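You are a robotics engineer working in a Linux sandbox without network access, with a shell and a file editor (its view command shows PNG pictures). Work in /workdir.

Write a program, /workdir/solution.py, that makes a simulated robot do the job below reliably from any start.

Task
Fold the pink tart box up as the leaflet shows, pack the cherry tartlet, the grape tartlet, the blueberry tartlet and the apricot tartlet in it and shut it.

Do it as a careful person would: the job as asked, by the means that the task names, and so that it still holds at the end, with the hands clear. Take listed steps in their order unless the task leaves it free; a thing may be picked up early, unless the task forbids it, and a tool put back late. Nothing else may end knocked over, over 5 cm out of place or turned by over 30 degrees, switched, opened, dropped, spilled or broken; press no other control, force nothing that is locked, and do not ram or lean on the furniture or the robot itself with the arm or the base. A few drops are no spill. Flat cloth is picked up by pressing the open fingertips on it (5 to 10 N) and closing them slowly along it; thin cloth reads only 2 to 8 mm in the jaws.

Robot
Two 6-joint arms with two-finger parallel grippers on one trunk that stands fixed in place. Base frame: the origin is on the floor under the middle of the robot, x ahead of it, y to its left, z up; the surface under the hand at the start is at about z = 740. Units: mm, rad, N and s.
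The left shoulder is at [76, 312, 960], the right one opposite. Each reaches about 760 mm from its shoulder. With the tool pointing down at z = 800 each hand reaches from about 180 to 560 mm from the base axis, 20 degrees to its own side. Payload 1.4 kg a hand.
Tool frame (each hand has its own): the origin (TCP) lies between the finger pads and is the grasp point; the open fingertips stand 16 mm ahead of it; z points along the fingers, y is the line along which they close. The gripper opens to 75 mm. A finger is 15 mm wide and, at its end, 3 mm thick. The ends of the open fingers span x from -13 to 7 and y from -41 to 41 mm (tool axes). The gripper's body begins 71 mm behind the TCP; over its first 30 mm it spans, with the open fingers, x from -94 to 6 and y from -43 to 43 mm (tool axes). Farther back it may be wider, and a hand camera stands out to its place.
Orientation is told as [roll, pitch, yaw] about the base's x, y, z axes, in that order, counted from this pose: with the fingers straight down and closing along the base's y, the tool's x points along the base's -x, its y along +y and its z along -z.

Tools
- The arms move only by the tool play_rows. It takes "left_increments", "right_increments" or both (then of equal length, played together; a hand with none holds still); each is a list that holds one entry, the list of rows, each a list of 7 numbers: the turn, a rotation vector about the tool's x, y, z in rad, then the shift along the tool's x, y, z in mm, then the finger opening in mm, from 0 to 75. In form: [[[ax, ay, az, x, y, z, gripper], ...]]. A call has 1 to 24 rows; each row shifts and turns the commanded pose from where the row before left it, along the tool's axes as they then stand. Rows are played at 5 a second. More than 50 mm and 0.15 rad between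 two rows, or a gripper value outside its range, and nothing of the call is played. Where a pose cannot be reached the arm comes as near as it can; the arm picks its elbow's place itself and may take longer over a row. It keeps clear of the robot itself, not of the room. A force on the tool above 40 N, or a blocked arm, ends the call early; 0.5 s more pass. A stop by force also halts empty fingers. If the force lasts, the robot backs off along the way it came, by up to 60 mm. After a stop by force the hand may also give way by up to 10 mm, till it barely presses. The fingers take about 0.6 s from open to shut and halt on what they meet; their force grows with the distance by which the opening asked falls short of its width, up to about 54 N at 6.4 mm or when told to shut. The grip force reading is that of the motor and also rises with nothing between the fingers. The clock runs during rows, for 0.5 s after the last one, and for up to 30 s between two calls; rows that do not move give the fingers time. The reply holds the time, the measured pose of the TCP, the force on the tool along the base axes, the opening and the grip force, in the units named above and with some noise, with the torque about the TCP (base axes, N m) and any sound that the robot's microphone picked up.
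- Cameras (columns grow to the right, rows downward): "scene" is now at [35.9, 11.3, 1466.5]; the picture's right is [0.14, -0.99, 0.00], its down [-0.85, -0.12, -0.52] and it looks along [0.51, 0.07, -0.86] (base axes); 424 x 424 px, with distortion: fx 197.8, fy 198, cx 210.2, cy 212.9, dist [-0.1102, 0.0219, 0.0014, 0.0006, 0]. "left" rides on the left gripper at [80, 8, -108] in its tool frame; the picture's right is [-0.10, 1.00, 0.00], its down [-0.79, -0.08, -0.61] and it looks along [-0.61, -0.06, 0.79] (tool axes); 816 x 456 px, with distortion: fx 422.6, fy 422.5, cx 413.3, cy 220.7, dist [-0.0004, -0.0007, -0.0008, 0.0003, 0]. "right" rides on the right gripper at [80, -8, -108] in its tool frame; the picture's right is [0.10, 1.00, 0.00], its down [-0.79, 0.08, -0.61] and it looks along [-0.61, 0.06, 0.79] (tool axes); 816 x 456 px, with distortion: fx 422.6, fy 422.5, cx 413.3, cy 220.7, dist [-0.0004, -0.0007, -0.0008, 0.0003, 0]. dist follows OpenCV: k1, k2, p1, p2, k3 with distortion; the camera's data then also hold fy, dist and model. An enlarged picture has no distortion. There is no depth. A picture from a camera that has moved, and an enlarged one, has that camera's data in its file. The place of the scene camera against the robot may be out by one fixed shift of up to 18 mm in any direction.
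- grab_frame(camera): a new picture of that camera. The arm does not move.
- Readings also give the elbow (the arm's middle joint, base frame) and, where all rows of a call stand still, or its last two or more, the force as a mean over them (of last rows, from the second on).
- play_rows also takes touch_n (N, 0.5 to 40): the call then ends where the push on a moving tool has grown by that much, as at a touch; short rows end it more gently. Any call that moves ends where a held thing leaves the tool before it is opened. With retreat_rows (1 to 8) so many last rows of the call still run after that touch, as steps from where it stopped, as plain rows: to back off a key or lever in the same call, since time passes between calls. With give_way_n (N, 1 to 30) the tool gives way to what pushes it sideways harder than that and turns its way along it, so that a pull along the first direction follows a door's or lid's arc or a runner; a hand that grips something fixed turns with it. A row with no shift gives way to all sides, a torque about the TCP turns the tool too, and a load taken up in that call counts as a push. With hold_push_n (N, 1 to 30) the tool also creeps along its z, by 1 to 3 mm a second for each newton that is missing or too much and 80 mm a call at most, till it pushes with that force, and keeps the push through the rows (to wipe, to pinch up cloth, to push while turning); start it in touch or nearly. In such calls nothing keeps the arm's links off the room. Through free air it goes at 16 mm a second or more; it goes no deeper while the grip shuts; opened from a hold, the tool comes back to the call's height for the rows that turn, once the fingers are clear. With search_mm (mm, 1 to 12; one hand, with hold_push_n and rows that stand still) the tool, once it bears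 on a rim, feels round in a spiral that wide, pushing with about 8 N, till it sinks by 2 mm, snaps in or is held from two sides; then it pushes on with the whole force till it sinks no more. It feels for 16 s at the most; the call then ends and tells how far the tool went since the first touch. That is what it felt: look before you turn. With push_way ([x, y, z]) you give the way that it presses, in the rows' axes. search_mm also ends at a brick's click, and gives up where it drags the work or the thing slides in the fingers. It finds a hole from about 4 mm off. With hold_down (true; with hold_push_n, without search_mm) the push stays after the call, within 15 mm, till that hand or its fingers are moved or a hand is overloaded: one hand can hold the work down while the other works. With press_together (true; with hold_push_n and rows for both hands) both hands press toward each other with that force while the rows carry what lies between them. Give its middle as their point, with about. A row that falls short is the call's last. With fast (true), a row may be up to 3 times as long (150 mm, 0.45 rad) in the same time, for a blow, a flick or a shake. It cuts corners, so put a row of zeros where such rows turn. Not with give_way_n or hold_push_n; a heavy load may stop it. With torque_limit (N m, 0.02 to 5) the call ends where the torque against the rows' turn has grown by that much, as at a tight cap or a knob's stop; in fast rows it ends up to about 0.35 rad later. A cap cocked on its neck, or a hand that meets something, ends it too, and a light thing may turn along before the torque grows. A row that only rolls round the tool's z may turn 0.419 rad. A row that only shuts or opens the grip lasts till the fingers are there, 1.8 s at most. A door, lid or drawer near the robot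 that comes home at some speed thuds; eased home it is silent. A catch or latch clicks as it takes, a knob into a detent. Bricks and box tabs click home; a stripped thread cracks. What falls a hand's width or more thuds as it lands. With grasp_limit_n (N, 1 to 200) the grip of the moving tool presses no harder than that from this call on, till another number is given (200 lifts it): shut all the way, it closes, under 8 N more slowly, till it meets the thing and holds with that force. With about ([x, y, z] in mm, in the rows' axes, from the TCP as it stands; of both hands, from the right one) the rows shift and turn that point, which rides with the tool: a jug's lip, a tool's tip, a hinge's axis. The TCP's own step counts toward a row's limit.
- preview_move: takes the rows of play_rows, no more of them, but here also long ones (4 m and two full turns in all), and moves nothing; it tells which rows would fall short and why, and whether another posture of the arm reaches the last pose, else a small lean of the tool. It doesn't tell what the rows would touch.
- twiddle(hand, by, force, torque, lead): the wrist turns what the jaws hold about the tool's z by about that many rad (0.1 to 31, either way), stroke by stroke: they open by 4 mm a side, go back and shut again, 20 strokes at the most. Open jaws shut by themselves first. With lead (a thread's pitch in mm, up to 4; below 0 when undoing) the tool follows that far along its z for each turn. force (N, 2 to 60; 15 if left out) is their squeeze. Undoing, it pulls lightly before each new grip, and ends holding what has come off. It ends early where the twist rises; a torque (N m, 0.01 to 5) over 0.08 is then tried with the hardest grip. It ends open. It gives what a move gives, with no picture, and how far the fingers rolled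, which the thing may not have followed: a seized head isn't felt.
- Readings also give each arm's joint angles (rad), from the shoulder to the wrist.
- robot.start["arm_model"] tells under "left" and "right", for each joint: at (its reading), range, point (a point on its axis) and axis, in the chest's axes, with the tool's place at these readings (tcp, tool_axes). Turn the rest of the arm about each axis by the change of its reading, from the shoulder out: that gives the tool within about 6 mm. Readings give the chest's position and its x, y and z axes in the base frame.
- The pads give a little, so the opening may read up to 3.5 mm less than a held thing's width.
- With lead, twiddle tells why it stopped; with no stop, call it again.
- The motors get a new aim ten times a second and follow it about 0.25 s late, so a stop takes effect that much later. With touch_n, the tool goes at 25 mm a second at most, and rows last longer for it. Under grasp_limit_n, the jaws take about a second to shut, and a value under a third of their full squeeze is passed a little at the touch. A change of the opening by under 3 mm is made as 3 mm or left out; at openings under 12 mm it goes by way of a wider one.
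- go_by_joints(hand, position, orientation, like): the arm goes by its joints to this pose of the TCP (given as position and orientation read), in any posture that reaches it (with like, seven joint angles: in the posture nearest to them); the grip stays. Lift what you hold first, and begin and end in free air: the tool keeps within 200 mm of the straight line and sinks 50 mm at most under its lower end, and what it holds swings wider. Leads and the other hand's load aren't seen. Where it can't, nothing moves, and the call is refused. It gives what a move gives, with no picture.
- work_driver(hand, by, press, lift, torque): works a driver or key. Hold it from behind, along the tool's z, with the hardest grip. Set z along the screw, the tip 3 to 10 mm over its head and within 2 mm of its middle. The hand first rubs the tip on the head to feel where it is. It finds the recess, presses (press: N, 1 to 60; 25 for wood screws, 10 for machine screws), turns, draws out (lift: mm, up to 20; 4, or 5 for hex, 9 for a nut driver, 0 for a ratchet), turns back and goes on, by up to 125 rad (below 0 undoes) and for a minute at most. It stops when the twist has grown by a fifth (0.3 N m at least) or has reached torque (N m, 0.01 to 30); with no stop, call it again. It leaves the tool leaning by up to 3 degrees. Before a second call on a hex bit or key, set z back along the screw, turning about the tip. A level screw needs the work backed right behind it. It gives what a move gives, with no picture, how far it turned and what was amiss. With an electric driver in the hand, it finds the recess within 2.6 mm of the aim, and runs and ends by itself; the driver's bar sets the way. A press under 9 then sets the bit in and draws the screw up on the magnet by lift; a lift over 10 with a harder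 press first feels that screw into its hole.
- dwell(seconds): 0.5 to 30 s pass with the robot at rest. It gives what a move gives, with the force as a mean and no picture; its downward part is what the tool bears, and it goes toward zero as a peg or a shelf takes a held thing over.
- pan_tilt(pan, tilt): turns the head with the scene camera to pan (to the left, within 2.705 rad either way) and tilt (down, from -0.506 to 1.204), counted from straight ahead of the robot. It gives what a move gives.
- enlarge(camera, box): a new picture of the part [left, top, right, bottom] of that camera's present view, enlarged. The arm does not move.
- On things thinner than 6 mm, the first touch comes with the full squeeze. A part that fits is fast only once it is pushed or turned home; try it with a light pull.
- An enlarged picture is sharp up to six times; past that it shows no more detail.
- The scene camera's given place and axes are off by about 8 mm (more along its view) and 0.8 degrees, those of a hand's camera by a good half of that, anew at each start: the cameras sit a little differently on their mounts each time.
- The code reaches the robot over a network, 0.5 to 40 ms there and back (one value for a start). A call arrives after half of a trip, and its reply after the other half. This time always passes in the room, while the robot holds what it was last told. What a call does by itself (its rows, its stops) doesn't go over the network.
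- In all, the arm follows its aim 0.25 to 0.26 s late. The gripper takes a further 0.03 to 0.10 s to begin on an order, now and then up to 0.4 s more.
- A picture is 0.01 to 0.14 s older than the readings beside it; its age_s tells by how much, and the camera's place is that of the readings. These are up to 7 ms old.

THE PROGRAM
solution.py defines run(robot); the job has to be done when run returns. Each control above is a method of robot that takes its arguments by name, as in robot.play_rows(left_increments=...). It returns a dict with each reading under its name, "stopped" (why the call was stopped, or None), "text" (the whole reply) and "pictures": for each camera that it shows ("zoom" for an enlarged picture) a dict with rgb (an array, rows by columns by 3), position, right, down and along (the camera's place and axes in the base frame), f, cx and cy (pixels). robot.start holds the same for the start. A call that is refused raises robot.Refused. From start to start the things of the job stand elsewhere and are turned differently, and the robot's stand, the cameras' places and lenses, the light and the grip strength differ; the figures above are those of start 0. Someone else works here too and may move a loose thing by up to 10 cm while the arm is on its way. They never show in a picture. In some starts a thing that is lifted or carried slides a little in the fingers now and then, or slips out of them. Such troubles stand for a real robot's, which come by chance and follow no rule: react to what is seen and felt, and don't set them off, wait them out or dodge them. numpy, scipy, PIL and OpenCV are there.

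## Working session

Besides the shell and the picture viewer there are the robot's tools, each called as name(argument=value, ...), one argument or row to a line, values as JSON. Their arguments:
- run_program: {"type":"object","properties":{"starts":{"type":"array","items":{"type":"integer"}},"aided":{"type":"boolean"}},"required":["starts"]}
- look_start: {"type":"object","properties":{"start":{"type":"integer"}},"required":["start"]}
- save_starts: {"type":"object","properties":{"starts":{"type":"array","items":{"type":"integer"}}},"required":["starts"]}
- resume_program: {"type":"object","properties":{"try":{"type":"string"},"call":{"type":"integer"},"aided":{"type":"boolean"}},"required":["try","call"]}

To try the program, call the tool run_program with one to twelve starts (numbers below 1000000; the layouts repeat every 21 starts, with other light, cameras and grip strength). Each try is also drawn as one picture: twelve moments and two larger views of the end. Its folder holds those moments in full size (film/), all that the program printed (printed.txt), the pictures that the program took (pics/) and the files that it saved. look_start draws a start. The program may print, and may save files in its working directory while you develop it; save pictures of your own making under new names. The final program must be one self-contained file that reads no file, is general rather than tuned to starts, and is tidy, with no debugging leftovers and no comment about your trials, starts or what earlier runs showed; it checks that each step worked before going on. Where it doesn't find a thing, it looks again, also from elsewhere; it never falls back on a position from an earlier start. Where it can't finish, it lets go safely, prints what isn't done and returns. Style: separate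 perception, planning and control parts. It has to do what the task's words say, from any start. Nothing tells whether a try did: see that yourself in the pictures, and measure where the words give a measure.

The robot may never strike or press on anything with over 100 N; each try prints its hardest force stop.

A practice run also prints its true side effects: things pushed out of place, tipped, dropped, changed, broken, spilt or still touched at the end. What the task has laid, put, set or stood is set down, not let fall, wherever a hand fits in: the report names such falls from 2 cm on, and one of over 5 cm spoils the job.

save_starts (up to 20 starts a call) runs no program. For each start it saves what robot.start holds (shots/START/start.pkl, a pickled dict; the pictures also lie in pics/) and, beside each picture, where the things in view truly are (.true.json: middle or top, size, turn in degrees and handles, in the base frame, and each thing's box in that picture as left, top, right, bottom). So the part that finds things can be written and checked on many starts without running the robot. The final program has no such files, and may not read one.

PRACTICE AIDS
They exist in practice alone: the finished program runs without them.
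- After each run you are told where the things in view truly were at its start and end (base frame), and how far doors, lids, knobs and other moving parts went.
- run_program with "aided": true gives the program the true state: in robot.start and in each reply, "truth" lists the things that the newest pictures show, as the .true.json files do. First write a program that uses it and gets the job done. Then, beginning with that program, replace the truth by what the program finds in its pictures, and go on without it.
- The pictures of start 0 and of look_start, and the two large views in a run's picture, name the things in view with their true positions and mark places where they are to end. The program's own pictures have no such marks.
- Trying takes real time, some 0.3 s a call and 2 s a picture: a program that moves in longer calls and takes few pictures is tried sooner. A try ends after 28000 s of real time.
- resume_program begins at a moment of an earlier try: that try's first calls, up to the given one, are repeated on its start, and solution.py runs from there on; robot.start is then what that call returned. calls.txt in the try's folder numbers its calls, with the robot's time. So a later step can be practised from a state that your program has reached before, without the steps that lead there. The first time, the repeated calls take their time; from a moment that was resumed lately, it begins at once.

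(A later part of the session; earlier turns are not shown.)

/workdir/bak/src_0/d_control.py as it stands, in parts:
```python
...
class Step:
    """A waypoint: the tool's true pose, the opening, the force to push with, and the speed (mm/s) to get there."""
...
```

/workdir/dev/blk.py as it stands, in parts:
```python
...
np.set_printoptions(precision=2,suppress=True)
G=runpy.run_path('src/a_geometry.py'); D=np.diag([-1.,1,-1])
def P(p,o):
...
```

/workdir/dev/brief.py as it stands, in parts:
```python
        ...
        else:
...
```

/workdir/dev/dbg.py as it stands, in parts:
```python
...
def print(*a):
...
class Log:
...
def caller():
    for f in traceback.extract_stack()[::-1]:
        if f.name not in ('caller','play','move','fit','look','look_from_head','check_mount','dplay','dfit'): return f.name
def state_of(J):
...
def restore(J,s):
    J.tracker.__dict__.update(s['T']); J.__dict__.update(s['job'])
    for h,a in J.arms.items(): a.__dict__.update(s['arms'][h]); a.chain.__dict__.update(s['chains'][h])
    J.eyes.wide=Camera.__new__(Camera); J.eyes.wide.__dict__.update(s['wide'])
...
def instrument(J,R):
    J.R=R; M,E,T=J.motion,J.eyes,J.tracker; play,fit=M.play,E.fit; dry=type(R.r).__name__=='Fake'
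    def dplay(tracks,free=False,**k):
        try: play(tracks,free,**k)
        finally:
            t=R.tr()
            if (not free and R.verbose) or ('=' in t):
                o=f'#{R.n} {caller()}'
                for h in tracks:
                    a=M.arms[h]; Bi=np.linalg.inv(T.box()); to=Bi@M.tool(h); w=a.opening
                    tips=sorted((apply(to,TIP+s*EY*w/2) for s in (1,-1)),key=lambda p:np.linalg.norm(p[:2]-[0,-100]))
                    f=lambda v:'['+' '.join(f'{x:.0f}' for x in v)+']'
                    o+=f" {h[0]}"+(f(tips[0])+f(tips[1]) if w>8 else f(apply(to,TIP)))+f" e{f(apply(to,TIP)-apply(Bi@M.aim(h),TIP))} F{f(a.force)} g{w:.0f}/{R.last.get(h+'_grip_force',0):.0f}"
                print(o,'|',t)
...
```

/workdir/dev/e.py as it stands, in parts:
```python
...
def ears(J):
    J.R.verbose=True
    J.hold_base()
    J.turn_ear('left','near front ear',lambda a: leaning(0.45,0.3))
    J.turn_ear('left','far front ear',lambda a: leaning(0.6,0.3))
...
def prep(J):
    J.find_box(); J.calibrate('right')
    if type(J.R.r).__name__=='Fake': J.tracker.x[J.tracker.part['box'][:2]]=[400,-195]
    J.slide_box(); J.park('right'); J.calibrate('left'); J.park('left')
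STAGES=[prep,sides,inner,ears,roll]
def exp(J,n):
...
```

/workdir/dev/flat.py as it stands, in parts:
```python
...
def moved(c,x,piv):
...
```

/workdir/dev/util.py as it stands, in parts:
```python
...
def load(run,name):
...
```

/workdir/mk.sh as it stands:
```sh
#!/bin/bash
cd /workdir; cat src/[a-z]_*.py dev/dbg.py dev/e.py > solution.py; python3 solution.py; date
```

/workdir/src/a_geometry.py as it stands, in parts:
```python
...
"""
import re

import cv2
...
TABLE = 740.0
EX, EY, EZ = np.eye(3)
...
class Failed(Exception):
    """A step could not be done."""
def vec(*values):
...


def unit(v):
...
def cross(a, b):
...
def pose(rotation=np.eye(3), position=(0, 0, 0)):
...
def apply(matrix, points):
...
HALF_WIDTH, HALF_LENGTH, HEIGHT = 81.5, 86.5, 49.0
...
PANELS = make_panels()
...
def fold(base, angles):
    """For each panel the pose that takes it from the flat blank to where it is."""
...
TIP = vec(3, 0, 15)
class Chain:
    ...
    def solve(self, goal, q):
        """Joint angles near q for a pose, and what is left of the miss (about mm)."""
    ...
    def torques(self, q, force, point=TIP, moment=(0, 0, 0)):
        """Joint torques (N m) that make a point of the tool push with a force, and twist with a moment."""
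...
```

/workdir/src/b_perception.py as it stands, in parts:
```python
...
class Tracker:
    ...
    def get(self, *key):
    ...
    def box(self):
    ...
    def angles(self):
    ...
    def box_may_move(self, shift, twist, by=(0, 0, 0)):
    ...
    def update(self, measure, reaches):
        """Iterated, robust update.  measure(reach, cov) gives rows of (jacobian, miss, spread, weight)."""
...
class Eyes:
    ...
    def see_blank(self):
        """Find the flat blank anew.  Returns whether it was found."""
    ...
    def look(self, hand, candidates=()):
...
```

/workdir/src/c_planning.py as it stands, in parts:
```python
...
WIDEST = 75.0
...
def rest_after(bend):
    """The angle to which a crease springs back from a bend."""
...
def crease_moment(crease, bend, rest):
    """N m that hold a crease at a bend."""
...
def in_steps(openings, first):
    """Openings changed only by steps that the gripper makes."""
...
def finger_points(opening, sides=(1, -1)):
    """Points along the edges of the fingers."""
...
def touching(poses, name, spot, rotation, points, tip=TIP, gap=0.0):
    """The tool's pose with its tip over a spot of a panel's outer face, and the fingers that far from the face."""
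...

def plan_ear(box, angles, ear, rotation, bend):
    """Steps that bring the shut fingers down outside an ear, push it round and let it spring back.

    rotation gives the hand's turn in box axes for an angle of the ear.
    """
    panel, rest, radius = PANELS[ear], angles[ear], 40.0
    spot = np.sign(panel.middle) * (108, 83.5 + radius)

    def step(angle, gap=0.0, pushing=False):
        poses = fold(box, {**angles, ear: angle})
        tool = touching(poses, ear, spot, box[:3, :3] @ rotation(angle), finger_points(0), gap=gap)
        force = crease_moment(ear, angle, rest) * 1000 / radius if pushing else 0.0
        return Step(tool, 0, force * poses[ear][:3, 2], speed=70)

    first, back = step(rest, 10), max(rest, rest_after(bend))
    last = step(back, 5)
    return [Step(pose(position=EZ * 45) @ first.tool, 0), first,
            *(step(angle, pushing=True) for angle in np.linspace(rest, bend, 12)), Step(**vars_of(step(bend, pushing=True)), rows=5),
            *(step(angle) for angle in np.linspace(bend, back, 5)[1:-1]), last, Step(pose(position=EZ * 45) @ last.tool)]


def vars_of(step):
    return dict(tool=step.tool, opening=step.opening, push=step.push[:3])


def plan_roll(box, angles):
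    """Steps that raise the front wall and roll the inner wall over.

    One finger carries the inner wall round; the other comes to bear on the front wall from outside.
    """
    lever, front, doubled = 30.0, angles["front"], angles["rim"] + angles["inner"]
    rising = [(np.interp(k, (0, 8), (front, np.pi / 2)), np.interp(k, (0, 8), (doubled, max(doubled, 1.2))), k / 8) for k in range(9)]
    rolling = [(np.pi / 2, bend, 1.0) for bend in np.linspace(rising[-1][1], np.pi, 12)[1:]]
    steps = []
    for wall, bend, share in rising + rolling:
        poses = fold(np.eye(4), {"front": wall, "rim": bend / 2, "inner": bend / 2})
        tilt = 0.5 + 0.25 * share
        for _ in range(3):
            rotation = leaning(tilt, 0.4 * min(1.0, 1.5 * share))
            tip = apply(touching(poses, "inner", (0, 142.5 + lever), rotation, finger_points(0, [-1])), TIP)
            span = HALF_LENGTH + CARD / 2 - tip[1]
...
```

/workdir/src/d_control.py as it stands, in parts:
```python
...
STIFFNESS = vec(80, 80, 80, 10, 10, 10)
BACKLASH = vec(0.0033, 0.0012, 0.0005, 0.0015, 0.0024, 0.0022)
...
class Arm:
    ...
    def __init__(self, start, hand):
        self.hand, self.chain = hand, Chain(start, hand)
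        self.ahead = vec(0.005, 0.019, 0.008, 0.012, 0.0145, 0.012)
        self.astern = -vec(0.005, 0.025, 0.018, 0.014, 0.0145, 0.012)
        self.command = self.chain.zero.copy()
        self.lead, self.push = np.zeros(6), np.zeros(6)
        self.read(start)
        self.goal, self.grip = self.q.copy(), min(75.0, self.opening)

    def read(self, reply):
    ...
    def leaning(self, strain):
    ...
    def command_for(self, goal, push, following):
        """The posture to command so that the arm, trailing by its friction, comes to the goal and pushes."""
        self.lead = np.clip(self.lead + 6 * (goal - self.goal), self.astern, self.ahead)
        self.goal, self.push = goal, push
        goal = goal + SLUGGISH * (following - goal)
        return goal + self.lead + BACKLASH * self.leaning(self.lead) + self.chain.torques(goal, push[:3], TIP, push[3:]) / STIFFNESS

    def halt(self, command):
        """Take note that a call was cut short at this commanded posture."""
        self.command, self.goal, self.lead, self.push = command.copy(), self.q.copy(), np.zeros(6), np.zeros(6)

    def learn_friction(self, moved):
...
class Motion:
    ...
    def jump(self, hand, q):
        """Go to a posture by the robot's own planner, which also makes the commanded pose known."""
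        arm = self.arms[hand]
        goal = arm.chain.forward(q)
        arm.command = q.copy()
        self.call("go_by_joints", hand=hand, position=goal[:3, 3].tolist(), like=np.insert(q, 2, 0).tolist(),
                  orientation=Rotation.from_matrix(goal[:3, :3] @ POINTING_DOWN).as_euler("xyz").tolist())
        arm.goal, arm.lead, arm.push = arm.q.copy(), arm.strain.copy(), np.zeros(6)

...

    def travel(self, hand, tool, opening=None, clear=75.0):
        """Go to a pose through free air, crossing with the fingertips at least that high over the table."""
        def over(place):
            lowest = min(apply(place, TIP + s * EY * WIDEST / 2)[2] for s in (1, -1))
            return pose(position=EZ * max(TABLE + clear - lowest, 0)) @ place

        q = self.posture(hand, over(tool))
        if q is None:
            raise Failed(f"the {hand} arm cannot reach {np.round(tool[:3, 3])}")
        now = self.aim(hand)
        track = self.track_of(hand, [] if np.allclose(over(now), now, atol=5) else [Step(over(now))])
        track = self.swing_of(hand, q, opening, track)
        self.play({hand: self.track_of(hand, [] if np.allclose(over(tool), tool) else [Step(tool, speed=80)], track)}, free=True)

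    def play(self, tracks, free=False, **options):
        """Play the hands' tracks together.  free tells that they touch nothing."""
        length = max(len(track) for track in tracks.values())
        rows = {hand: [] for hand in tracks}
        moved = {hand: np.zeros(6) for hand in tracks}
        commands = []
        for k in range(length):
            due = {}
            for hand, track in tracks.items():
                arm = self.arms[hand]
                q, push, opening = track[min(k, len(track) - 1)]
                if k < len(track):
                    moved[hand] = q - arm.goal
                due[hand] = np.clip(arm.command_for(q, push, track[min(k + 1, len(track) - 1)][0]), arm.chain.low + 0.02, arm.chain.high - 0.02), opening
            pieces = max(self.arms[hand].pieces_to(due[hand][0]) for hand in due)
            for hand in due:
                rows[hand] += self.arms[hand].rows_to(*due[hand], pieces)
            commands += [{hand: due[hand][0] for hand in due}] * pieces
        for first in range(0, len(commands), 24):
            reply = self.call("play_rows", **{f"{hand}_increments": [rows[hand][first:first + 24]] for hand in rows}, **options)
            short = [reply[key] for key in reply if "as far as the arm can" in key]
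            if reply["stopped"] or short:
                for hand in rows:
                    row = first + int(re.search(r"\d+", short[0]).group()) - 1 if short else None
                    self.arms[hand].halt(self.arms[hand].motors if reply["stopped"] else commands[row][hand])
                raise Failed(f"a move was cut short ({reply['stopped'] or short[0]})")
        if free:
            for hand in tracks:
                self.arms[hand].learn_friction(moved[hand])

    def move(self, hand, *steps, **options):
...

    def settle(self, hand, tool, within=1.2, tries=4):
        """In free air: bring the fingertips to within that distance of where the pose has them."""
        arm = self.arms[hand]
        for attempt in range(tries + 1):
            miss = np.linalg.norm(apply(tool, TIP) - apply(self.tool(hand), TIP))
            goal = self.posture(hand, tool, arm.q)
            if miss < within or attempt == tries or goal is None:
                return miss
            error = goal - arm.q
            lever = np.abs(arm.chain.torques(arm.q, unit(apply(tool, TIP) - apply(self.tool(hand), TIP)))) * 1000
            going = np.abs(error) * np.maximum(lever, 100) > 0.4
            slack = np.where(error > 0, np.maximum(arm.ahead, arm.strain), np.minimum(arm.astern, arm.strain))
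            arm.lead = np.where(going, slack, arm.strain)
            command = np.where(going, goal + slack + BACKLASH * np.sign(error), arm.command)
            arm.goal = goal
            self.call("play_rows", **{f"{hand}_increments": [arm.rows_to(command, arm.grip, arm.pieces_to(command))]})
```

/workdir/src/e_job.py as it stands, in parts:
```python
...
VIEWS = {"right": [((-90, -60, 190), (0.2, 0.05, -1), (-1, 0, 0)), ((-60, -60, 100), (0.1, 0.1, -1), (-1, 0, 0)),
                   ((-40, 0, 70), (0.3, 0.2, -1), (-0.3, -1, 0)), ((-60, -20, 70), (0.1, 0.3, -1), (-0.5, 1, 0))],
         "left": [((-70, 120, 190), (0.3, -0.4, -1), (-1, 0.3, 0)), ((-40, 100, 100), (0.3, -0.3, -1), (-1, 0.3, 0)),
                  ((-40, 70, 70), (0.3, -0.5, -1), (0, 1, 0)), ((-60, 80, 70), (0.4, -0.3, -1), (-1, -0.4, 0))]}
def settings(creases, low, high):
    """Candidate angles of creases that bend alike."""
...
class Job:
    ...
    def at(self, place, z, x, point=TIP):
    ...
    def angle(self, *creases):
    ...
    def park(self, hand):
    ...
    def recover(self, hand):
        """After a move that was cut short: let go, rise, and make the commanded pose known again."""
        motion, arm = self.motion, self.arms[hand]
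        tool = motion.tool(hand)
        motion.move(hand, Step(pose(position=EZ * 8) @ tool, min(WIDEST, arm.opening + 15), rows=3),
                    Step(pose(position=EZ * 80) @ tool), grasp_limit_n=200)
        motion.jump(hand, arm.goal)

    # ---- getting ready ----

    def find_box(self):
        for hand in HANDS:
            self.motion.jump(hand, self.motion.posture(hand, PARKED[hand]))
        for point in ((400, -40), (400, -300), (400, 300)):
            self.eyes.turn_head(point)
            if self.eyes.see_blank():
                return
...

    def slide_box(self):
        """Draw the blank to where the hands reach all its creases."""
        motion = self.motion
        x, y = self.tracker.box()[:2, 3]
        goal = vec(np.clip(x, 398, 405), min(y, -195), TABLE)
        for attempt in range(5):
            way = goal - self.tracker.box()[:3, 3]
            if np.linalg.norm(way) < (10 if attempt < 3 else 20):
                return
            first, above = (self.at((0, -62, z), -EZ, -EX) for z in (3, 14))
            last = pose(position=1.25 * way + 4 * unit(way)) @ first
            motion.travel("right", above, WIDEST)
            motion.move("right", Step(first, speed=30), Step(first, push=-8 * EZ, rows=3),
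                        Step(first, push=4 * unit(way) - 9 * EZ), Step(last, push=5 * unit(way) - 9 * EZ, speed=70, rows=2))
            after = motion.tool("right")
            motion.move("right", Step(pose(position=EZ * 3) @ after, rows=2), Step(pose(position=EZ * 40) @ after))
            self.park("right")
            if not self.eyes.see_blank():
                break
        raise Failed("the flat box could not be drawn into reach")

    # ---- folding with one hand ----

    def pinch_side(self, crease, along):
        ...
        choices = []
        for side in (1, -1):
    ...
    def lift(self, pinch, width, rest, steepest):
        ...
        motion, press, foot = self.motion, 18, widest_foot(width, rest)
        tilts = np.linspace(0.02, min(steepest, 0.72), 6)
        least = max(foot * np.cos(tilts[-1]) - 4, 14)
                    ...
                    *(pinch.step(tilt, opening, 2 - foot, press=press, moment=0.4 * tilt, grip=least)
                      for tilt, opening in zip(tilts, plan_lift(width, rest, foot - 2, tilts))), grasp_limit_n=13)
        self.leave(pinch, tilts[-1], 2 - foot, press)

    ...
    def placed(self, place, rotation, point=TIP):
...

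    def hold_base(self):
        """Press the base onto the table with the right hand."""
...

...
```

```bash
cd /workdir && ls runs/030_start3/film; tail -6 runs/030_start3/calls.txt | cut -c1-250; python3 - <<'E'
import pickle,numpy as np
l=pickle.load(open('runs/030_start3/log.pkl','rb'))
for n,k,r in l[-2:]:
    print(n,{a:b for a,b in k.items() if 'incr' not in a}); print(np.round(k['right_increments'][0],2)); print({a:b for a,b in r.items() if a!='truth' and 'left' not in a})
E
```

```text
00_0s.png
01_4s.png
02_12s.png
03_23s.png
04_29s.png
05_38s.png
06_43s.png
07_49s.png
08_54s.png
09_66s.png
10_73s.png
11_76s.png
36 66.3 s play_rows
37 69.1 s play_rows
38 70.3 s play_rows
39 70.3 s grab_frame
40 73.3 s play_rows
41 76.2 s play_rows
play_rows {}
[[-5.000e-02  1.000e-02 -1.000e-02  5.960e+00  1.560e+00  1.586e+01
   7.500e+01]
 [-1.000e-02  0.000e+00  1.000e-02 -6.000e-02 -1.610e+00  1.182e+01
   7.500e+01]
 [-1.000e-02  0.000e+00  1.000e-02 -9.000e-02 -1.850e+00  1.179e+01
   7.500e+01]
 [-1.000e-02  0.000e+00 -0.000e+00 -1.200e-01 -2.370e+00  1.176e+01
   7.500e+01]
 [ 2.000e-02 -1.000e-02 -0.000e+00 -1.980e+00 -8.620e+00  1.202e+01
   7.500e+01]
 [-0.000e+00 -0.000e+00  0.000e+00 -2.060e+00  1.280e+00  4.590e+00
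   7.500e+01]
 [ 0.000e+00 -0.000e+00  0.000e+00 -2.340e+00  7.600e-01  4.530e+00
   7.500e+01]
 [-2.000e-02  1.000e-02 -1.000e-02  3.080e+00  1.121e+01 -4.000e-02
   7.500e+01]
 [ 1.000e-02 -0.000e+00 -1.000e-02 -3.900e-01 -6.600e-01  3.250e+00
   7.500e+01]
 [ 7.000e-02 -4.000e-02 -0.000e+00 -9.380e+00 -1.955e+01  6.460e+00
   7.500e+01]
 [ 7.000e-02 -4.000e-02 -1.000e-02 -9.200e+00 -1.951e+01  6.480e+00
   7.500e+01]
 [ 7.000e-02 -4.000e-02 -1.000e-02 -8.970e+00 -1.931e+01  6.510e+00
   7.500e+01]]
{'stopped': None, 'clock': 73.3, 'right_position': [308.1, -199.3, 757.5], 'right_orientation': [0.054, 0.002, -1.62], 'right_contact_force': [-0.9, 0.9, 13.3], 'right_wrist_torque': [0.14, -0.48, 0.04], 'right_opening': 74.9, 'right_grip_force': 0.1, 'right_joint angles': [0.236, 0.325, 0.0, 2.491, 0.274, 1.585, 1.857], 'right_elbow': [161.2, -276.0, 1209.9], "right joints allow a turn about the tool's z of": [0.175, -3.665], 'chest position': [-0.2, 0.2, 959.9], 'chest axes': [[1.0, 0.0, 0.0001], [0.0, 1.0, -0.0001], [-0.0001, 0.0001, 1.0]], 'head pan, tilt': [-0.099, 1.051]}
play_rows {'grasp_limit_n': 13}
[[ 2.000e-02 -1.000e-02 -0.000e+00 -1.000e+00 -3.630e+00  2.750e+00
   1.400e+01]
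 [ 0.000e+00 -0.000e+00 -0.000e+00 -5.000e-02  5.900e-01  2.000e-02
   1.400e+01]
 [ 2.000e-02 -0.000e+00 -0.000e+00 -3.600e-01 -3.020e+00 -1.050e+00
   1.400e+01]
 [ 8.000e-02  3.000e-02 -0.000e+00  5.190e+00 -2.470e+00 -6.420e+00
   1.400e+01]
 [ 8.000e-02  0.000e+00  1.000e-02  3.090e+00  1.898e+01 -8.010e+00
   1.400e+01]
 [ 8.000e-02  0.000e+00  0.000e+00  3.300e+00  1.949e+01 -5.900e+00
   1.400e+01]
 [ 8.000e-02  0.000e+00  0.000e+00  3.430e+00  1.924e+01 -3.590e+00
   1.400e+01]
 [ 8.000e-02  0.000e+00  0.000e+00  3.480e+00  1.829e+01 -1.190e+00
   1.400e+01]
 [ 3.000e-02  0.000e+00  0.000e+00  4.480e+00  3.038e+01  4.510e+00
   1.400e+01]]
{'stopped': 'stopped in row 9 (right hand): the force on the tool passed its limit at 40 N (the readings are from after the stop); the commanded pose is now the measured one', 'clock': 76.2, 'right_position': [328.7, -200.0, 768.2], 'right_orientation': [-0.738, -0.04, -1.611], 'right_contact_force': [2.2, 1.3, 1.6], 'right_wrist_torque': [-0.03, -0.13, 0.0], 'right_opening': 43.2, 'right_grip_force': 3.2, 'right_joint angles': [0.148, 0.974, 0.0, 1.529, 1.374, 1.475, 1.738], 'right_elbow': [296.0, -265.0, 1108.2], "right joints allow a turn about the tool's z of": [0.175, -3.84], 'chest position': [-0.1, 0.1, 959.9], 'chest axes': [[1.0, 0.0, 0.0], [0.0, 1.0, 0.0], [0.0, 0.0, 1.0]], 'head pan, tilt': [-0.099, 1.051], 'stops so far': '1, the hardest at 40 N', 'stopped in row 9 (right hand)': 'the force on the tool passed its limit at 40 N (the readings are from after the stop); the commanded pose is now the measured one'}
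```

```bash
cd /workdir && python3 - <<'E'
p='src/d_control.py'; s=open(p).read()
s=s.replace('''    def travel(self, hand''','''    def get_clear(self, hand, opening):
        """From wherever a move has ended: ease off, open, and rise as nearly straight as the joints allow."""
        arm, tool, track = self.arms[hand], self.tool(hand), []
        q = arm.q
        for height in (2, 4, 6, 12, 25, 40, 60, 80):
            q = self.tracker.solve(hand, pose(position=EZ * height) @ tool, q)[0]
            q = np.clip(q, arm.chain.low + 0.1, arm.chain.high - 0.1)
            track.append((q, arm.push * max(0.0, 1 - height / 6), opening))
        with contextlib.suppress(Failed):
            self.play({hand: track}, grasp_limit_n=200)
        self.jump(hand, q)

    def travel(self, hand''')
open(p,'w').write(s)
p='src/a_geometry.py'; s=open(p).read()
s=s.replace("import re\n","import contextlib\nimport re\n"); open(p,'w').write(s)
p='src/e_job.py'; s=open(p).read()
a=s.index('        motion, arm = self.motion, self.arms[hand]\n        tool = motion.tool(hand)'); b=s.index('    # ---- getting ready')
s=s[:a]+"        self.motion.get_clear(hand, min(WIDEST, self.arms[hand].opening + 20))\n\n"+s[b:]
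a=s.index('    def slide_box'); b=s.index('    # ---- folding with one hand')
s=s[:a]+'''    def slide_box(self, goal, within=10):
        """Draw the box over the table by two fingertips pressed on its base."""
        motion = self.motion
        for attempt in range(6):
            way = vec(*goal, TABLE) - self.tracker.box()[:3, 3]
            if np.linalg.norm(way) < within * (1 if attempt < 3 else 2):
                return
            flat = max(self.tracker.get("creases")) < 0.05
            first, above = (self.at((0, -62 if flat else -25, z), -EZ, -EX) for z in (3, 14))
            last = pose(position=1.25 * way + 4 * unit(way)) @ first
            motion.travel("right", above, WIDEST)
            motion.move("right", Step(first, speed=30), Step(first, push=-8 * EZ, rows=3),
                        Step(first, push=4 * unit(way) - 9 * EZ), Step(last, push=5 * unit(way) - 9 * EZ, speed=70, rows=2))
            after = motion.tool("right")
            motion.move("right", Step(pose(position=EZ * 3) @ after, rows=2), Step(pose(position=EZ * 90) @ after))
            if flat:
                self.park("right")
                if not self.eyes.see_blank():
                    break
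            else:
                self.tracker.box_may_move(3 + 0.15 * np.linalg.norm(way), 0.04, (*way[:2], 0))
                motion.travel("right", self.at(*VIEWS["right"][0]))
                self.eyes.look("right")
        raise Failed("the box could not be drawn into reach")

'''+s[b:]
s=s.replace("grasp_limit_n=13)","grasp_limit_n=9)").replace("min(steepest, 0.72), 6)","min(steepest, 0.68), 6)")
open(p,'w').write(s)
p='dev/e.py'; s=open(p).read()
s=s.replace("J.slide_box();","J.slide_box((403,-195));").replace("[prep,sides,inner,ears,roll]","[prep,inner,sides,ears,roll]").replace("leaning(0.45,0.3)","leaning(0.5,0)")
s=s.replace("    J.hold_base()","    if type(J.R.r).__name__!='Fake': J.slide_box((398,-190))\n    J.hold_base()")
open(p,'w').write(s)
E
./mk.sh; python3 dev/dry.py 3
```

```text
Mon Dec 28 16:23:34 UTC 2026
3 ok 207 s
```

run_program(
  starts=[3,12],
  aided=true,
)

```text
start 3: the program ran to its end; ended at 264 s after 132 calls; force stops 1, the hardest at 40 N; side effects: tart box is still touched; picture: runs/031_start3/film.png
truly, at the start (base frame, mm): pink tart box middle [410.0, -191.0, 742.0], turned 180.0 degrees; cherry tartlet middle [357.0, 312.0, 762.0], turned -152.0 degrees; pink tart box inside top [410.0, -193.0, 743.0], turned 180.0 degrees; grape tartlet middle [281.0, 271.0, 762.0], turned -129.0 degrees; blueberry tartlet middle [405.0, 224.0, 762.0], turned -106.0 degrees; apricot tartlet middle [329.0, 183.0, 762.0], turned -83.0 degrees; pink tart box right front ear middle [304.0, -79.0, 741.0], turned to 0.0 degrees (shut 90.0, open 0.0); pink tart box front wall middle [410.0, -80.0, 741.0], turned to 0.0 degrees (shut 90.0, open 0.0); pastry board middle [343.0, 248.0, 746.0], turned -152.0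 degrees; pink tart box wall top middle [410.0, -52.0, 741.0], turned to -0.0 degrees (shut 90.0, open 0.0); pink tart box right side middle [304.0, -191.0, 742.0], turned to -0.0 degrees (shut 90.0, open 0.0); pink tart box inner wall middle [410.0, -25.0, 741.0], turned to -0.0 degrees (shut 90.0, open 0.0); pink tart box left front ear middle [516.0, -79.0, 741.0], turned to 0.0 degrees (shut 90.0, open 0.0); pink tart box right back ear middle [304.0, -302.0, 742.0], turned to -0.0 degrees (shut 90.0, open 0.0); pink tart box left side middle [516.0, -192.0, 742.0], turned to -0.0 degrees (shut 90.0, open 0.0); pink tart box back wall middle [410.0, -303.0, 742.0], turned to -0.0 degrees (shut 90.0, open 0.0)
truly, at the end (base frame, mm): pink tart box middle [405.0, -185.0, 741.0], turned -172.0 degrees; pink tart box inside top [405.0, -187.0, 743.0], turned -172.0 degrees; grape tartlet middle [281.0, 271.0, 762.0], turned -129.0 degrees; apricot tartlet middle [329.0, 183.0, 762.0], turned -83.0 degrees; pink tart box right front ear middle [302.0, -85.0, 765.0], turned to -1.0 degrees (shut 90.0, open 0.0); pink tart box back wall middle [420.0, -295.0, 741.0], turned to 0.0 degrees (shut 90.0, open 0.0); pink tart box left side middle [490.0, -173.0, 766.0], turned to 78.1 degrees (shut 90.0, open 0.0); pink tart box right side middle [318.0, -197.0, 765.0], turned to 75.3 degrees (shut 90.0, open 0.0); pink tart box left back ear middle [506.0, -283.0, 765.0], turned to -1.3 degrees (shut 90.0, open 0.0); pink tart box right back ear middle [333.0, -306.0, 765.0], turned to 0.0 degrees (shut 90.0, open 0.0); pink tart box wall top middle [386.0, -47.0, 743.0], turned to 22.1 degrees (shut 90.0, open 0.0); pink tart box front wall middle [389.0, -75.0, 742.0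], turned to 0.0 degrees (shut 90.0, open 0.0); pink tart box inner wall middle [382.0, -23.0, 755.0], turned to 3.4 degrees (shut 90.0, open 0.0); pink tart box left front ear middle [476.0, -62.0, 765.0], turned to -1.2 degrees (shut 90.0, open 0.0); pink tart box lid middle [434.0, -400.0, 741.0], turned to -0.0 degrees (shut 90.0, open 0.0); pink tart box left lid wing middle [530.0, -390.0, 742.0], turned to 0.0 degrees (shut 90.0, open 0.0)
truly, parts that move: pink tart box right front ear turns from 90 (shut) to 0 (open) degrees: 0 at the start, -2.4 to 0.1 on the way, -1 at the end; pink tart box front wall turns from 90 (shut) to 0 (open) degrees: 0 at the start, -0.1 to 0.1 on the way, 0 at the end; pink tart box wall top turns from 90 (shut) to 0 (open) degrees: -0 at the start, -0 to 51.9 on the way, 22.1 at the end; pink tart box right side turns from 90 (shut) to 0 (open) degrees: -0 at the start, -0 to 131.8 on the way, 75.3 at the end; pink tart box inner wall turns from 90 (shut) to 0 (open) degrees: -0 at the start, -0.2 to 17.8 on the way, 3.4 at the end; pink tart box left front ear turns from 90 (shut) to 0 (open) degrees: 0 at the start, -2.7 to 0 on the way, -1.2 at the end; pink tart box right back ear turns from 90 (shut) to 0 (open) degrees: -0 at the start, -0 to -0 on the way, 0 at the end; pink tart box left side turns from 90 (shut) to 0 (open) degrees: -0 at the start, -0 to 135 on the way, 78.1 at the end

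start 12: the program ran to its end; ended at 283 s after 144 calls; force stops 0; side effects: tart box is still touched; tart box inner is still touched; picture: runs/031_start12/film.png
truly, at the start (base frame, mm): pink tart box middle [510.0, -142.0, 742.0], turned 180.0 degrees; cherry tartlet middle [628.0, 162.0, 762.0], turned 96.0 degrees; pink tart box inside top [510.0, -143.0, 743.0], turned 180.0 degrees; grape tartlet middle [619.0, 248.0, 762.0], turned 119.0 degrees; blueberry tartlet middle [528.0, 151.0, 762.0], turned 142.0 degrees; apricot tartlet middle [519.0, 237.0, 762.0], turned 165.0 degrees; pink tart box right side middle [404.0, -141.0, 742.0], turned to -0.0 degrees (shut 90.0, open 0.0); pink tart box right front ear middle [404.0, -29.0, 741.0], turned to 0.0 degrees (shut 90.0, open 0.0); pink tart box right back ear middle [404.0, -252.0, 742.0], turned to -0.0 degrees (shut 90.0, open 0.0); pink tart box front wall middle [510.0, -30.0, 741.0], turned to 0.0 degrees (shut 90.0, open 0.0); pink tart box wall top middle [510.0, -2.0, 741.0], turned to -0.0 degrees (shut 90.0, open 0.0); pink tart box inner wall middle [510.0, 25.0, 741.0], turned to -0.0 degrees (shut 90.0, open 0.0); pink tart box back wall middle [510.0, -253.0, 742.0], turned to -0.0 degrees (shut 90.0, open 0.0); pink tart box right lid wing middle [414.0, -362.0, 741.0], turned to 0.0 degrees (shut 90.0, open 0.0); pink tart box left side middle [616.0, -142.0, 742.0], turned to -0.0 degrees (shut 90.0, open 0.0); pink tart box left front ear middle [616.0, -29.0, 741.0], turned to 0.0 degrees (shut 90.0, open 0.0)
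truly, at the end (base frame, mm): pink tart box middle [397.0, -185.0, 741.0], turned -178.0 degrees; cherry tartlet middle [628.0, 162.0, 762.0], turned 96.0 degrees; pink tart box inside top [397.0, -187.0, 743.0], turned -178.0 degrees; grape tartlet middle [619.0, 248.0, 762.0], turned 119.0 degrees; blueberry tartlet middle [528.0, 151.0, 762.0], turned 142.0 degrees; pink tart box inner wall middle [395.0, -139.0, 796.0], turned to 39.3 degrees (shut 90.0, open 0.0); pink tart box wall top middle [394.0, -113.0, 792.0], turned to 31.7 degrees (shut 90.0, open 0.0); pink tart box front wall middle [394.0, -105.0, 766.0], turned to 103.4 degrees (shut 90.0, open 0.0); pink tart box back wall middle [401.0, -297.0, 741.0], turned to 0.0 degrees (shut 90.0, open 0.0); pink tart box left front ear middle [468.0, -123.0, 771.0], turned to 143.1 degrees (shut 90.0, open 0.0); pink tart box right front ear middle [321.0, -128.0, 771.0], turned to 143.1 degrees (shut 90.0, open 0.0); pink tart box left side middle [487.0, -182.0, 765.0], turned to 69.7 degrees (shut 90.0, open 0.0); pink tart box right side middle [307.0, -189.0, 765.0], turned to 69.6 degrees (shut 90.0, open 0.0); pink tart box left back ear middle [491.0, -293.0, 764.0], turned to 0.0 degrees (shut 90.0, open 0.0); pink tart box right back ear middle [311.0, -299.0, 764.0], turned to -0.9 degrees (shut 90.0, open 0.0); pink tart box lid middle [405.0, -402.0, 741.0], turned to -0.0 degrees (shut 90.0, open 0.0)
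truly, parts that move: pink tart box right side turns from 90 (shut) to 0 (open) degrees: -0 at the start, -0 to 135.8 on the way, 69.6 at the end; pink tart box right front ear turns from 90 (shut) to 0 (open) degrees: 0 at the start, -4.1 to 144.5 on the way, 143.1 at the end; pink tart box right back ear turns from 90 (shut) to 0 (open) degrees: -0 at the start, -4.1 to -0 on the way, -0.9 at the end; pink tart box front wall turns from 90 (shut) to 0 (open) degrees: 0 at the start, -0.9 to 104.2 on the way, 103.4 at the end; pink tart box wall top turns from 90 (shut) to 0 (open) degrees: -0 at the start, -0 to 31.7 on the way, 31.7 at the end; pink tart box inner wall turns from 90 (shut) to 0 (open) degrees: -0 at the start, -0.1 to 43.3 on the way, 39.3 at the end; pink tart box back wall turns from 90 (shut) to 0 (open) degrees: -0 at the start, -0 to 0.1 on the way, 0 at the end; pink tart box right lid wing turns from 90 (shut) to 0 (open) degrees: 0 at the start, 0 to 0 on the way, 0 at the end
```

```bash
cd /workdir && python3 dev/brief.py 031 | cut -c1-200 | grep -v "turn_ear\|roll_front"; tail -24 runs/031_start12/out.txt; tail -3 runs/031_start3/out.txt
```

```text
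##### 031_start12
== CP 32 t=52 prep | (403,-182,2)y-1
 prise[48/0] (403,-180,2)y-1 rim=5 -> #40 rim=5/5 inner=-0/0 s
 prise[46/8] (403,-185,2)y-1 rim=22 inner=28 leave[75/0] (400,-190,2)y0 rim=5 inner=7 -> #46 rim=4/5 inner=7/7 s
 lift[54/3] (401,-192,2)y0 rim=28 inner=34 leave[75/0] (401,-197,2)y0 rim=9 inner=12 -> #51 rim=9/9 inner=12/12 s
 lift[51/3] (401,-200,2)y0 rim=30 inner=43 leave[75/0] (401,-207,2)y0 rim=11 inner=17 -> #56 rim=10/11 inner=17/17 s
== CP 56 t=98 inner | (401,-207,2)y0 rim=11 inner=17
 prise[49/5] (401,-207,1)y0 NS=48 leave[75/0] (403,-207,1)y0 NS=20 -> #64 NS=20/20 s
 lift[43/14] (417,-209,1)y-1 NS=62 leave[75/0] NS=34 -> #69 NS=33/34 s
 lift[43/0] (416,-209,1)y-1 NS=101 leave[75/0] (416,-209,2)y-1 NS=50 -> #74 NS=49/50 s
 lift[28/0] (416,-209,1)y-1 NS=125 NFE=-1 leave[75/0] (416,-209,2)y-1 NS=62 -> #79 NS=62/62 s
 flatten[22/3] (416,-209,1)y-1 NS=136 NFE=-4 NBE=-4 flatten[75/0] (417,-210,2)y-1 NS=78 NFE=-1 NBE=-1 -> #85 NS=78/78 s
 prise[44/0] (420,-209,1)y-1 FS=10 -> #94 FS=10/10 s
 lift[54/4] (417,-210,1)y-1 FS=62 leave[75/0] (409,-211,2)y0 FS=28 -> #99 0.55 54 err(6,-2,-0) FS=28/28 s
 lift[42/1] (389,-213,1)y1 NS=77 FS=65 leave[75/0] (388,-213,2)y1 FS=38 -> #104 0.58 58 err(5,-3,-0) FS=37/38 s
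 lift[36/0] (389,-213,1)y1 FS=106 leave[75/0] (384,-213,2)y1 FS=52 -> #109 FS=52/52 s
 flatten[22/4] (382,-213,1)y2 FS=128 FFE=-1 flatten[75/0] (378,-213,2)y2 FS=74 -> #115 FS=74/74 s
== CP 115 t=223 sides | (378,-213,2)y2 NS=77 FS=74 FFE=-1 rim=11 inner=17
 slide_box[75/2] (396,-187,1)y2 slide_box[75/0] (397,-185,2)y2 hold_base[0/39] (397,-185,1)y2 -> #124 0.48 98 err(4,-4,0)
 -> #130 0.48 21 err(5,-4,0)
== CP 134 t=266 ears | (397,-185,1)y2 NS=70 FS=61 NFE=81 FFE=79 rim=11 inner=17
 -> #136 0.53 63 err(3,-3,-0)
== CP 144 t=283 roll | (397,-185,1)y2 NS=70 FS=70 NFE=143 FFE=143 front=103 rim=32 inner=39
END 144 282.9 (397,-185,1)y2 NS=70 FS=70 NFE=143 FFE=143 front=103 rim=32 inner=39
##### 031_start3
== CP 25 t=43 prep | (410,-191,2)y0
 prise[49/8] (410,-187,2)y0 rim=26 inner=18 leave[75/0] (410,-196,2)y0 rim=6 inner=2 -> #33 rim=6/6 inner=1/2 s
 lift[57/4] rim=41 inner=17 leave[75/0] (409,-201,2)y0 rim=15 inner=3 -> #38 rim=15/15 inner=1/3 s
 lift[52/3] (409,-203,2)y0 rim=52 inner=15 leave[75/0] (408,-208,2)y0 rim=22 inner=3 -> #43 rim=22/22 inner=3/3 s
== CP 43 t=77 inner | (408,-208,2)y0 rim=22 inner=3
 prise[45/17] NS=42 leave[75/0] (407,-208,2)y0 NS=14 -> #51 NS=14/14 s
 lift[48/3] (414,-209,1)y0 NS=56 leave[75/0] (417,-209,2)y0 NS=30 -> #56 NS=29/30 s
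 lift[47/4] NS=85 leave[75/0] (417,-209,2)y0 NS=40 -> #61 NS=39/40 s
 lift[39/0] (415,-210,1)y0 NS=108 leave[75/0] (415,-210,2)y0 NS=52 -> #66 NS=52/52 s
 flatten[23/3] (416,-210,1)y0 NS=132 NFE=-2 flatten[75/0] (416,-210,2)y0 NS=76 NFE=-1 -> #72 NS=76/76 s
 prise[39/0] (419,-210,1)y0 FS=4
far side: a move was cut short (stopped in row 7 (right hand): the arm was blocked (hand on something outside); the commanded pose is now the measured one)
 -> #82 FS=4/4 s
 prise[43/0] (418,-210,1)y0 FS=7
far side: a move was cut short (stopped in row 7 (right hand): the arm was blocked (hand on something outside); the commanded pose is now the measured one)
 -> #89 FS=7/7 s
 lift[52/0] (408,-212,2)y1 FS=34 leave[75/0] (405,-212,1)y2 FS=22 -> #94 FS=22/22 s
 lift[42/8] (387,-215,1)y3 NS=76 FS=62
far side: a move was cut short (stopped in row 9 (right hand): the force on the tool passed its limit at 40 N (the readings are from after the stop); the commanded pose i
 get_clear[62/0] (385,-215,2)y4 FS=34 -> #100 FS=33/34 s
 lift[42/0] (386,-215,1)y4 FS=96 leave[75/0] (378,-216,2)y5 FS=45 -> #105 0.59 58 err(-2,-4,-0) FS=45/45 s
 lift[37/0] (379,-216,1)y5 FS=111 leave[75/0] (372,-218,2)y5 FS=55 -> #110 0.59 58 err(-2,-5,0) FS=55/55 s
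 flatten[23/3] (362,-219,1)y6 FS=119 FFE=-1 flatten[75/0] (361,-219,2)y7 FS=68 -> #116 FS=67/68 s
 flatten[24/4] (354,-219,1)y7 FS=135 FFE=-3 FBE=-2 flatten[74/0] (346,-220,2)y8 FS=78 FFE=-1 -> #122 0.59 33 err(-2,-5,-0) FS=78/78 s
== CP 122 t=241 sides | (346,-220,2)y8 NS=75 FS=78 FFE=-1 FBE=-1 rim=22 inner=3
 slide_box[74/0] (404,-185,1)y8 slide_box[74/0] (405,-185,2)y8 hold_base[0/44] (405,-185,1)y8 -> #131 0.46 91 err(-3,-4,-0)
END 132 263.5 (405,-185,1)y8 NS=75 FS=78 FFE=-1 FBE=-1 rim=22 inner=3
  look#115 r 0.74 39 err(5,-3,-0) FS=74/74 score
== CP 115 t=223 sides | (378,-213,2)y2 NS=77 FS=74 FFE=-1 rim=11 inner=17 
#117 slide_box r[26 -26 4][27 49 4] e[4 1 1] F[-5 -5 9] g75/2 | (396,-187,1)y2 
#118 slide_box r[29 -27 95][31 48 96] e[3 -0 2] F[-0 0 -3] g75/0 | (397,-185,2)y2 
  look#120 r 0.66 118 err(5,-4,0) 
#122 hold_base r[0 -38 3] e[0 -3 -0] F[0 -0 26] g0/39 | (397,-185,1)y2 
  look#124 l 0.48 98 err(4,-4,0) 
#126 turn_ear l[-46 98 82] e[5 -3 1] F[-0 -0 -2] g0/42 | NS=70 NFE=81 
  look#128 l 0.53 90 err(4,-4,0) NFE=81/81 score
  look#130 l 0.48 21 err(5,-4,0) 
#132 turn_ear l[57 99 84] e[4 -2 1] F[2 -2 -2] g0/42 | FS=61 FFE=79 
  look#134 l 0.89 39 err(3,-3,0) FFE=79/79 score
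== CP 134 t=266 ears | (397,-185,1)y2 NS=70 FS=61 NFE=81 FFE=79 rim=11 inner=17 
  look#136 l 0.53 63 err(3,-3,-0) 
#137 roll_front l[1 202 5] e[1 -2 2] F[1 0 2] g0/42 | 
#138 roll_front l[6 159 45][5 169 38] e[5 2 -3] F[6 -1 -3] g12/0 | front=14 rim=22 inner=29 
#139 roll_front l[4 108 79][4 131 62] e[4 0 0] F[4 -1 -1] g28/0 | front=55 rim=26 inner=33 
#140 roll_front l[4 52 75][4 85 44] e[4 -3 5] F[-3 6 5] g45/0 | NS=71 FS=64 NFE=110 FFE=114 front=96 rim=24 
#141 roll_front l[4 45 65][4 81 48] e[4 -6 12] F[-4 8 9] g40/0 | NS=69 FS=69 NFE=133 FFE=129 front=101 rim=28 inner=36 
#142 roll_front l[4 43 60][4 75 58] e[4 -13 23] F[-4 8 9] g31/0 | NFE=144 FFE=144 front=104 rim=31 inner=39 
#143 roll_front l[4 43 61][5 64 59] e[4 -24 35] F[1 -3 9] g21/0 | 
#144 roll_front l[6 46 61][6 56 60] e[6 -32 40] F[1 -5 7] g10/2 | 
== CP 144 t=283 roll | (397,-185,1)y2 NS=70 FS=70 NFE=143 FFE=143 front=103 rim=32 inner=39 
END 144 282.9 (397,-185,1)y2 NS=70 FS=70 NFE=143 FFE=143 front=103 rim=32 inner=39 
#132 turn_ear l[-128 120 30] e[0 0 0] F[1 0 3] g0/44 | 
FAILED a move was cut short (row 4 (row 4: the arm would meet the robot's body; short by 7.0 mm and 0.0 rad)) ['exp:1421', 'ears:1409', 'turn_ear:1281', 'move:1073', 'dplay:1362', 'play:1067']
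END 132 263.5 (405,-185,1)y8 NS=75 FS=78 FFE=-1 FBE=-1 rim=22 inner=3 
```

```bash
cd /workdir && python3 - <<'E'
import pickle,numpy as np,glob
np.set_printoptions(precision=1,suppress=True,linewidth=200)
for f in ['look0022','look0024','look0026','look0028','look0030','look0124','look0128','look0130','look0134','look0136','cp144']:
    try: s=pickle.load(open(f'runs/031_start12/{f}.pkl','rb'))
    except Exception as e: continue
    a=s['arms']['left']; print(f,'strain',a['strain']*1e3,'lead',a['lead']*1e3,'err',(a['q']-a['goal'])*1e3)
for h in ('left','right'):
    a=s['arms'][h]; print(h,a['ahead']*1e3,a['astern']*1e3)
E
ls runs/031_start12/*.jpg | tr '\n' ' ' | sed 's/runs.031_start12.//g'
```

```text
look0022 strain [  2.9 -12.5   7.5 -11.2 -10.1   5.7] lead [  6.1 -13.9  14.2 -40.6 -13.6  13.8] err [  3.7  -1.5   6.7 -29.5  -3.6   8.8]
look0124 strain [  0.5  15.1   6.3 -21.1 -13.2   7.2] lead [  4.   19.5   9.  -16.9 -12.6  11.8] err [5.8 4.4 2.7 4.2 0.6 4.8]
look0128 strain [  3.4  13.1   5.6 -21.4   9.    9.3] lead [  4.   18.6   8.5 -17.7  14.5  11.8] err [0.6 5.5 2.8 3.7 5.7 2.5]
look0130 strain [  1.6  23.5   1.9 -11.3   6.   -8.1] lead [ -0.7  17.5   7.9 -18.5  14.5  -9.5] err [-4.7 -6.   6.1 -7.6  9.5 -1.7]
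look0134 strain [ -4.6  25.4   0.9 -18.3 -17.8 -10.7] lead [ -4.4  18.7   6.7 -17.  -13.5 -11.8] err [ 0.3 -6.7  5.9  1.3  4.3 -1.1]
look0136 strain [ -3.7  19.1   7.8 -20.8 -12.1 -12.5] lead [ -2.8  20.1   5.5 -17.3 -13.8 -10.5] err [ 1.8  1.  -2.2  3.5 -1.7  2. ]
cp144 strain [-13.3  22.4  37.1 -37.2  -1.1 -11.7] lead [ -5.3 -25.    6.  -18.   -0.  -13.4] err [ 16.7 -54.2 -38.5 -26.3 -22.7   8.5]
left [ 4.  19.9  6.  12.2 14.5 11.8] [ -5.3 -25.  -19.4 -18.  -14.5 -13.4]
right [ 4.1 20.7  9.8 10.2 14.5 12.2] [ -5.3 -19.9 -17.7 -14.8 -15.  -11.5]
o0005_head.jpg o0006_head.jpg o0008_right.jpg o0010_right.jpg o0012_right.jpg o0015_right.jpg o0021_head.jpg o0022_head.jpg o0025_left.jpg o0027_left.jpg o0029_left.jpg o0031_left.jpg o0034_right.jpg o0040_right.jpg o0046_right.jpg o0051_right.jpg o0056_right.jpg o0058_right.jpg o0064_right.jpg o0069_right.jpg o0074_right.jpg o0079_right.jpg o0085_right.jpg o0088_right.jpg o0094_right.jpg o0099_right.jpg o0104_right.jpg o0109_right.jpg o0115_right.jpg o0120_right.jpg o0124_left.jpg o0128_left.jpg o0130_left.jpg o0134_left.jpg o0136_left.jpg 
```

```bash
cd /workdir && python3 - <<'E'
p='src/d_control.py'; s=open(p).read()
s=s.replace("self.lead, self.push = np.zeros(6), np.zeros(6)\n        self.read(start)","self.lead, self.push, self.trim = np.zeros((3, 6))\n        self.read(start)")
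s=s.replace("return goal + self.lead + BACKLASH","return goal + self.lead + self.trim + BACKLASH")
s=s.replace("""self.command, self.goal, self.lead, self.push = command.copy(), self.q.copy(), np.zeros(6), np.zeros(6)
""","""self.command, self.goal = command.copy(), self.q.copy()
        self.lead, self.push, self.trim = np.zeros((3, 6))

    def correct(self, most):
        \"\"\"Lean into what the arm fell short of its goal, with no more than that force.\"\"\"
        self.trim = self.trim + 0.8 * (self.goal - self.q)
        levers = np.array([self.chain.torques(self.q, axis) for axis in np.eye(3)]).T
        force = np.linalg.lstsq(levers / np.sqrt(STIFFNESS)[:, None], self.trim * np.sqrt(STIFFNESS), rcond=None)[0]
        self.trim *= min(1.0, most / max(np.linalg.norm(force), 1e-6))
""")
s=s.replace("arm.goal, arm.lead, arm.push = arm.q.copy(), arm.strain.copy(), np.zeros(6)","arm.goal, arm.lead, arm.push, arm.trim = arm.q.copy(), arm.strain.copy(), np.zeros(6), np.zeros(6)")
s=s.replace("""        commands = []
        for k in range(length):""","""        commands = []
        for k in range(length):""")
s=s.replace("""                if k < len(track):
                    moved[hand] = q - arm.goal
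""","""                if k < len(track):
                    moved[hand] = q - arm.goal
                if not trimmed:
                    arm.trim = arm.trim * (1 - 1 / max(min(length, 3) - k, 1))
""").replace("def play(self, tracks, free=False, **options):","def play(self, tracks, free=False, trimmed=False, **options):")
s=s.replace("""    def settle(""","""    def follow(self, hand, steps, most, **options):
        \"\"\"Go through the steps one by one, making up after each for what resists, with that force at most.\"\"\"
        for step in steps:
            self.move(hand, step, trimmed=True, **options)
            self.arms[hand].correct(most)

    def settle(""")
open(p,'w').write(s)

p='src/c_planning.py'; s=open(p).read()
a=s.index('def plan_ear'); s=s[:a]+'''def plan_ear(box, angles, ear, rotation, bend):
    """Steps that bring the shut fingers down outside an ear, that push it round, and that let it spring back.

    rotation gives the hand's turn in box axes for an angle of the ear.
    """
    panel, rest, radius = PANELS[ear], angles[ear], 40.0
    spot = np.sign(panel.middle) * (113, 83.5 + radius)

    def step(angle, gap=0.0, pushing=False):
        side = np.interp(angle, (rest, rest + 1), (angles[panel.parent], max(angles[panel.parent], 1.48)))
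        poses = fold(box, {**angles, ear: angle, panel.parent: side})
        tool = touching(poses, ear, spot, box[:3, :3] @ rotation(angle), finger_points(0), gap=gap)
        force = crease_moment(ear, angle, rest) * 1000 / radius if pushing else 0.0
        return Step(tool, 0, force * poses[ear][:3, 2], speed=70)

    first, back = step(rest, 9), max(rest, rest_after(bend))
    last = step(back, 5)
    return ([Step(pose(position=EZ * 45) @ first.tool, 0), first],
            [step(angle, pushing=True) for angle in np.linspace(rest, bend, 9)],
            [*(step(angle) for angle in np.linspace(bend, back, 5)[1:-1]), last, Step(pose(position=EZ * 45) @ last.tool)])


def plan_roll(box, angles):
    """Steps that raise the front wall and roll the inner wall over.

    One finger carries the inner wall round; the other comes to bear on the front wall from outside.
    """
    lever, front, doubled = 28.0, angles["front"], angles["rim"] + angles["inner"]
    stages = np.vstack([np.linspace((front, doubled), (1.15, max(doubled, 1.2)), 7),
                        np.radians([(71, 85), (76, 100), (81, 111), (85, 122), (88, 135), (89, 150), (90, 165), (90, 180)])])
    steps = []
    for k, (wall, bend) in enumerate(stages):
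        poses = fold(np.eye(4), {"front": wall, "rim": bend / 2, "inner": bend / 2})
        share = min(k / 7, 1.0)
        tilt = 0.5 + 0.3 * share
        behind = apply(poses["front"], (0, HALF_LENGTH + 28, -1.5 * (bend < 3)))
        for _ in range(3):
            rotation = leaning(tilt, 0.4 * min(1.0, 1.5 * share))
            tip = apply(touching(poses, "inner", (0, 142.5 + lever), rotation, finger_points(0, [-1])), TIP)
            if share == 1:
                tilt = np.clip(np.arctan2(tip[2] - behind[2], behind[1] - tip[1]), 0, 0.8)
        normal = poses["front"][:3, 2]
        opening = (tip - behind) @ normal / (-rotation[:, 1] @ normal) if share == 1 else 42 * share
        tip[2] = max(tip[2], 3)
        inward = crease_moment("inner", bend / 2, doubled / 2) * 1000 / lever * poses["inner"][:3, 2]
        lacking = crease_moment("front", wall, front) * 1000 - cross(tip - PANELS["front"].pivot, inward)[0]
        finger = TIP - EY * opening / 2
        steps.append(Step(box @ pose(rotation, tip - rotation @ finger), opening,
                          box[:3, :3] @ (inward - EY * max(lacking, 0) / 45), 70, 1, finger))
    for step, opening in zip(steps, in_steps([step.opening for step in steps], 0)):
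        step.opening = opening
    return steps
'''
open(p,'w').write(s)

p='src/e_job.py'; s=open(p).read()
a=s.index('    def hold_base'); s=s[:a]+'''    def hold(self, hand, place, rotation):
        """Press the card onto the table with shut fingers."""
        above, down = (self.placed((*place, z), rotation) for z in (16, 3))
        self.motion.travel(hand, above, 0)
        self.motion.move(hand, Step(down, speed=30), Step(down, push=-20 * EZ, rows=4))

    def let_go(self, hand):
        tool = self.motion.tool(hand)
        self.motion.move(hand, Step(pose(position=EZ * 3) @ tool, rows=3), Step(pose(position=EZ * 75) @ tool))

    def turn_ear(self, hand, ear, rotation):
        motion, candidates = self.motion, ()
        for _ in range(4):
            motion.travel(hand, plan_ear(self.tracker.box(), self.tracker.angles(), ear, rotation, 2.3)[0][0].tool, 0)
            self.eyes.look(hand, candidates)
            if self.angle(ear) > 1.0:
                return
            approach, push, leave = plan_ear(self.tracker.box(), self.tracker.angles(), ear, rotation, 2.3)
            motion.move(hand, *approach)
            motion.follow(hand, push, 4)
            motion.move(hand, *leave)
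            self.tracker.box_may_move(2, 0.02)
            candidates = settings([ear], self.angle(ear) - 0.2, 1.9)
        raise Failed(f"the {ear} does not stay in")

    def roll_front(self):
        motion = self.motion
        steps = plan_roll(self.tracker.box(), self.tracker.angles())
        outside = pose(position=self.tracker.box()[:3, :3] @ vec(0, 24, 0)) @ steps[0].tool
        motion.travel("left", pose(position=EZ * 50) @ outside, 0)
        self.eyes.look("left")
        steps = plan_roll(self.tracker.box(), self.tracker.angles())
        outside = pose(position=self.tracker.box()[:3, :3] @ vec(0, 24, 0)) @ steps[0].tool
        motion.move("left", Step(outside, speed=50))
        motion.follow("left", steps, 12)
'''
open(p,'w').write(s)
p='dev/dbg.py'; s=open(p).read()
s=s.replace("('caller','play','move',","('caller','play','move','follow',")
s=s.replace("a.chain.__dict__.update(s['chains'][h])","a.chain.__dict__.update(s['chains'][h])")
s=s.replace("def dplay(tracks,free=False,**k):","def dplay(tracks,free=False,**k):")
open(p,'w').write(s)
p='dev/e.py'; s=open(p).read()
s=s.replace("J.hold_base()","J.hold('right',(0,-35),leaning(-0.35))").replace("leaning(0.5,0)","leaning(0.5,0,1.1-0.55*a)")
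open(p,'w').write(s)
E
./mk.sh; python3 dev/dry.py 3; grep -n "^11[45] " runs/031_start12/calls.txt
```

```text
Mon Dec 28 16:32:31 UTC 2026
3 ok 233 s
114:114 222.7 s play_rows
115:115 222.8 s grab_frame
```

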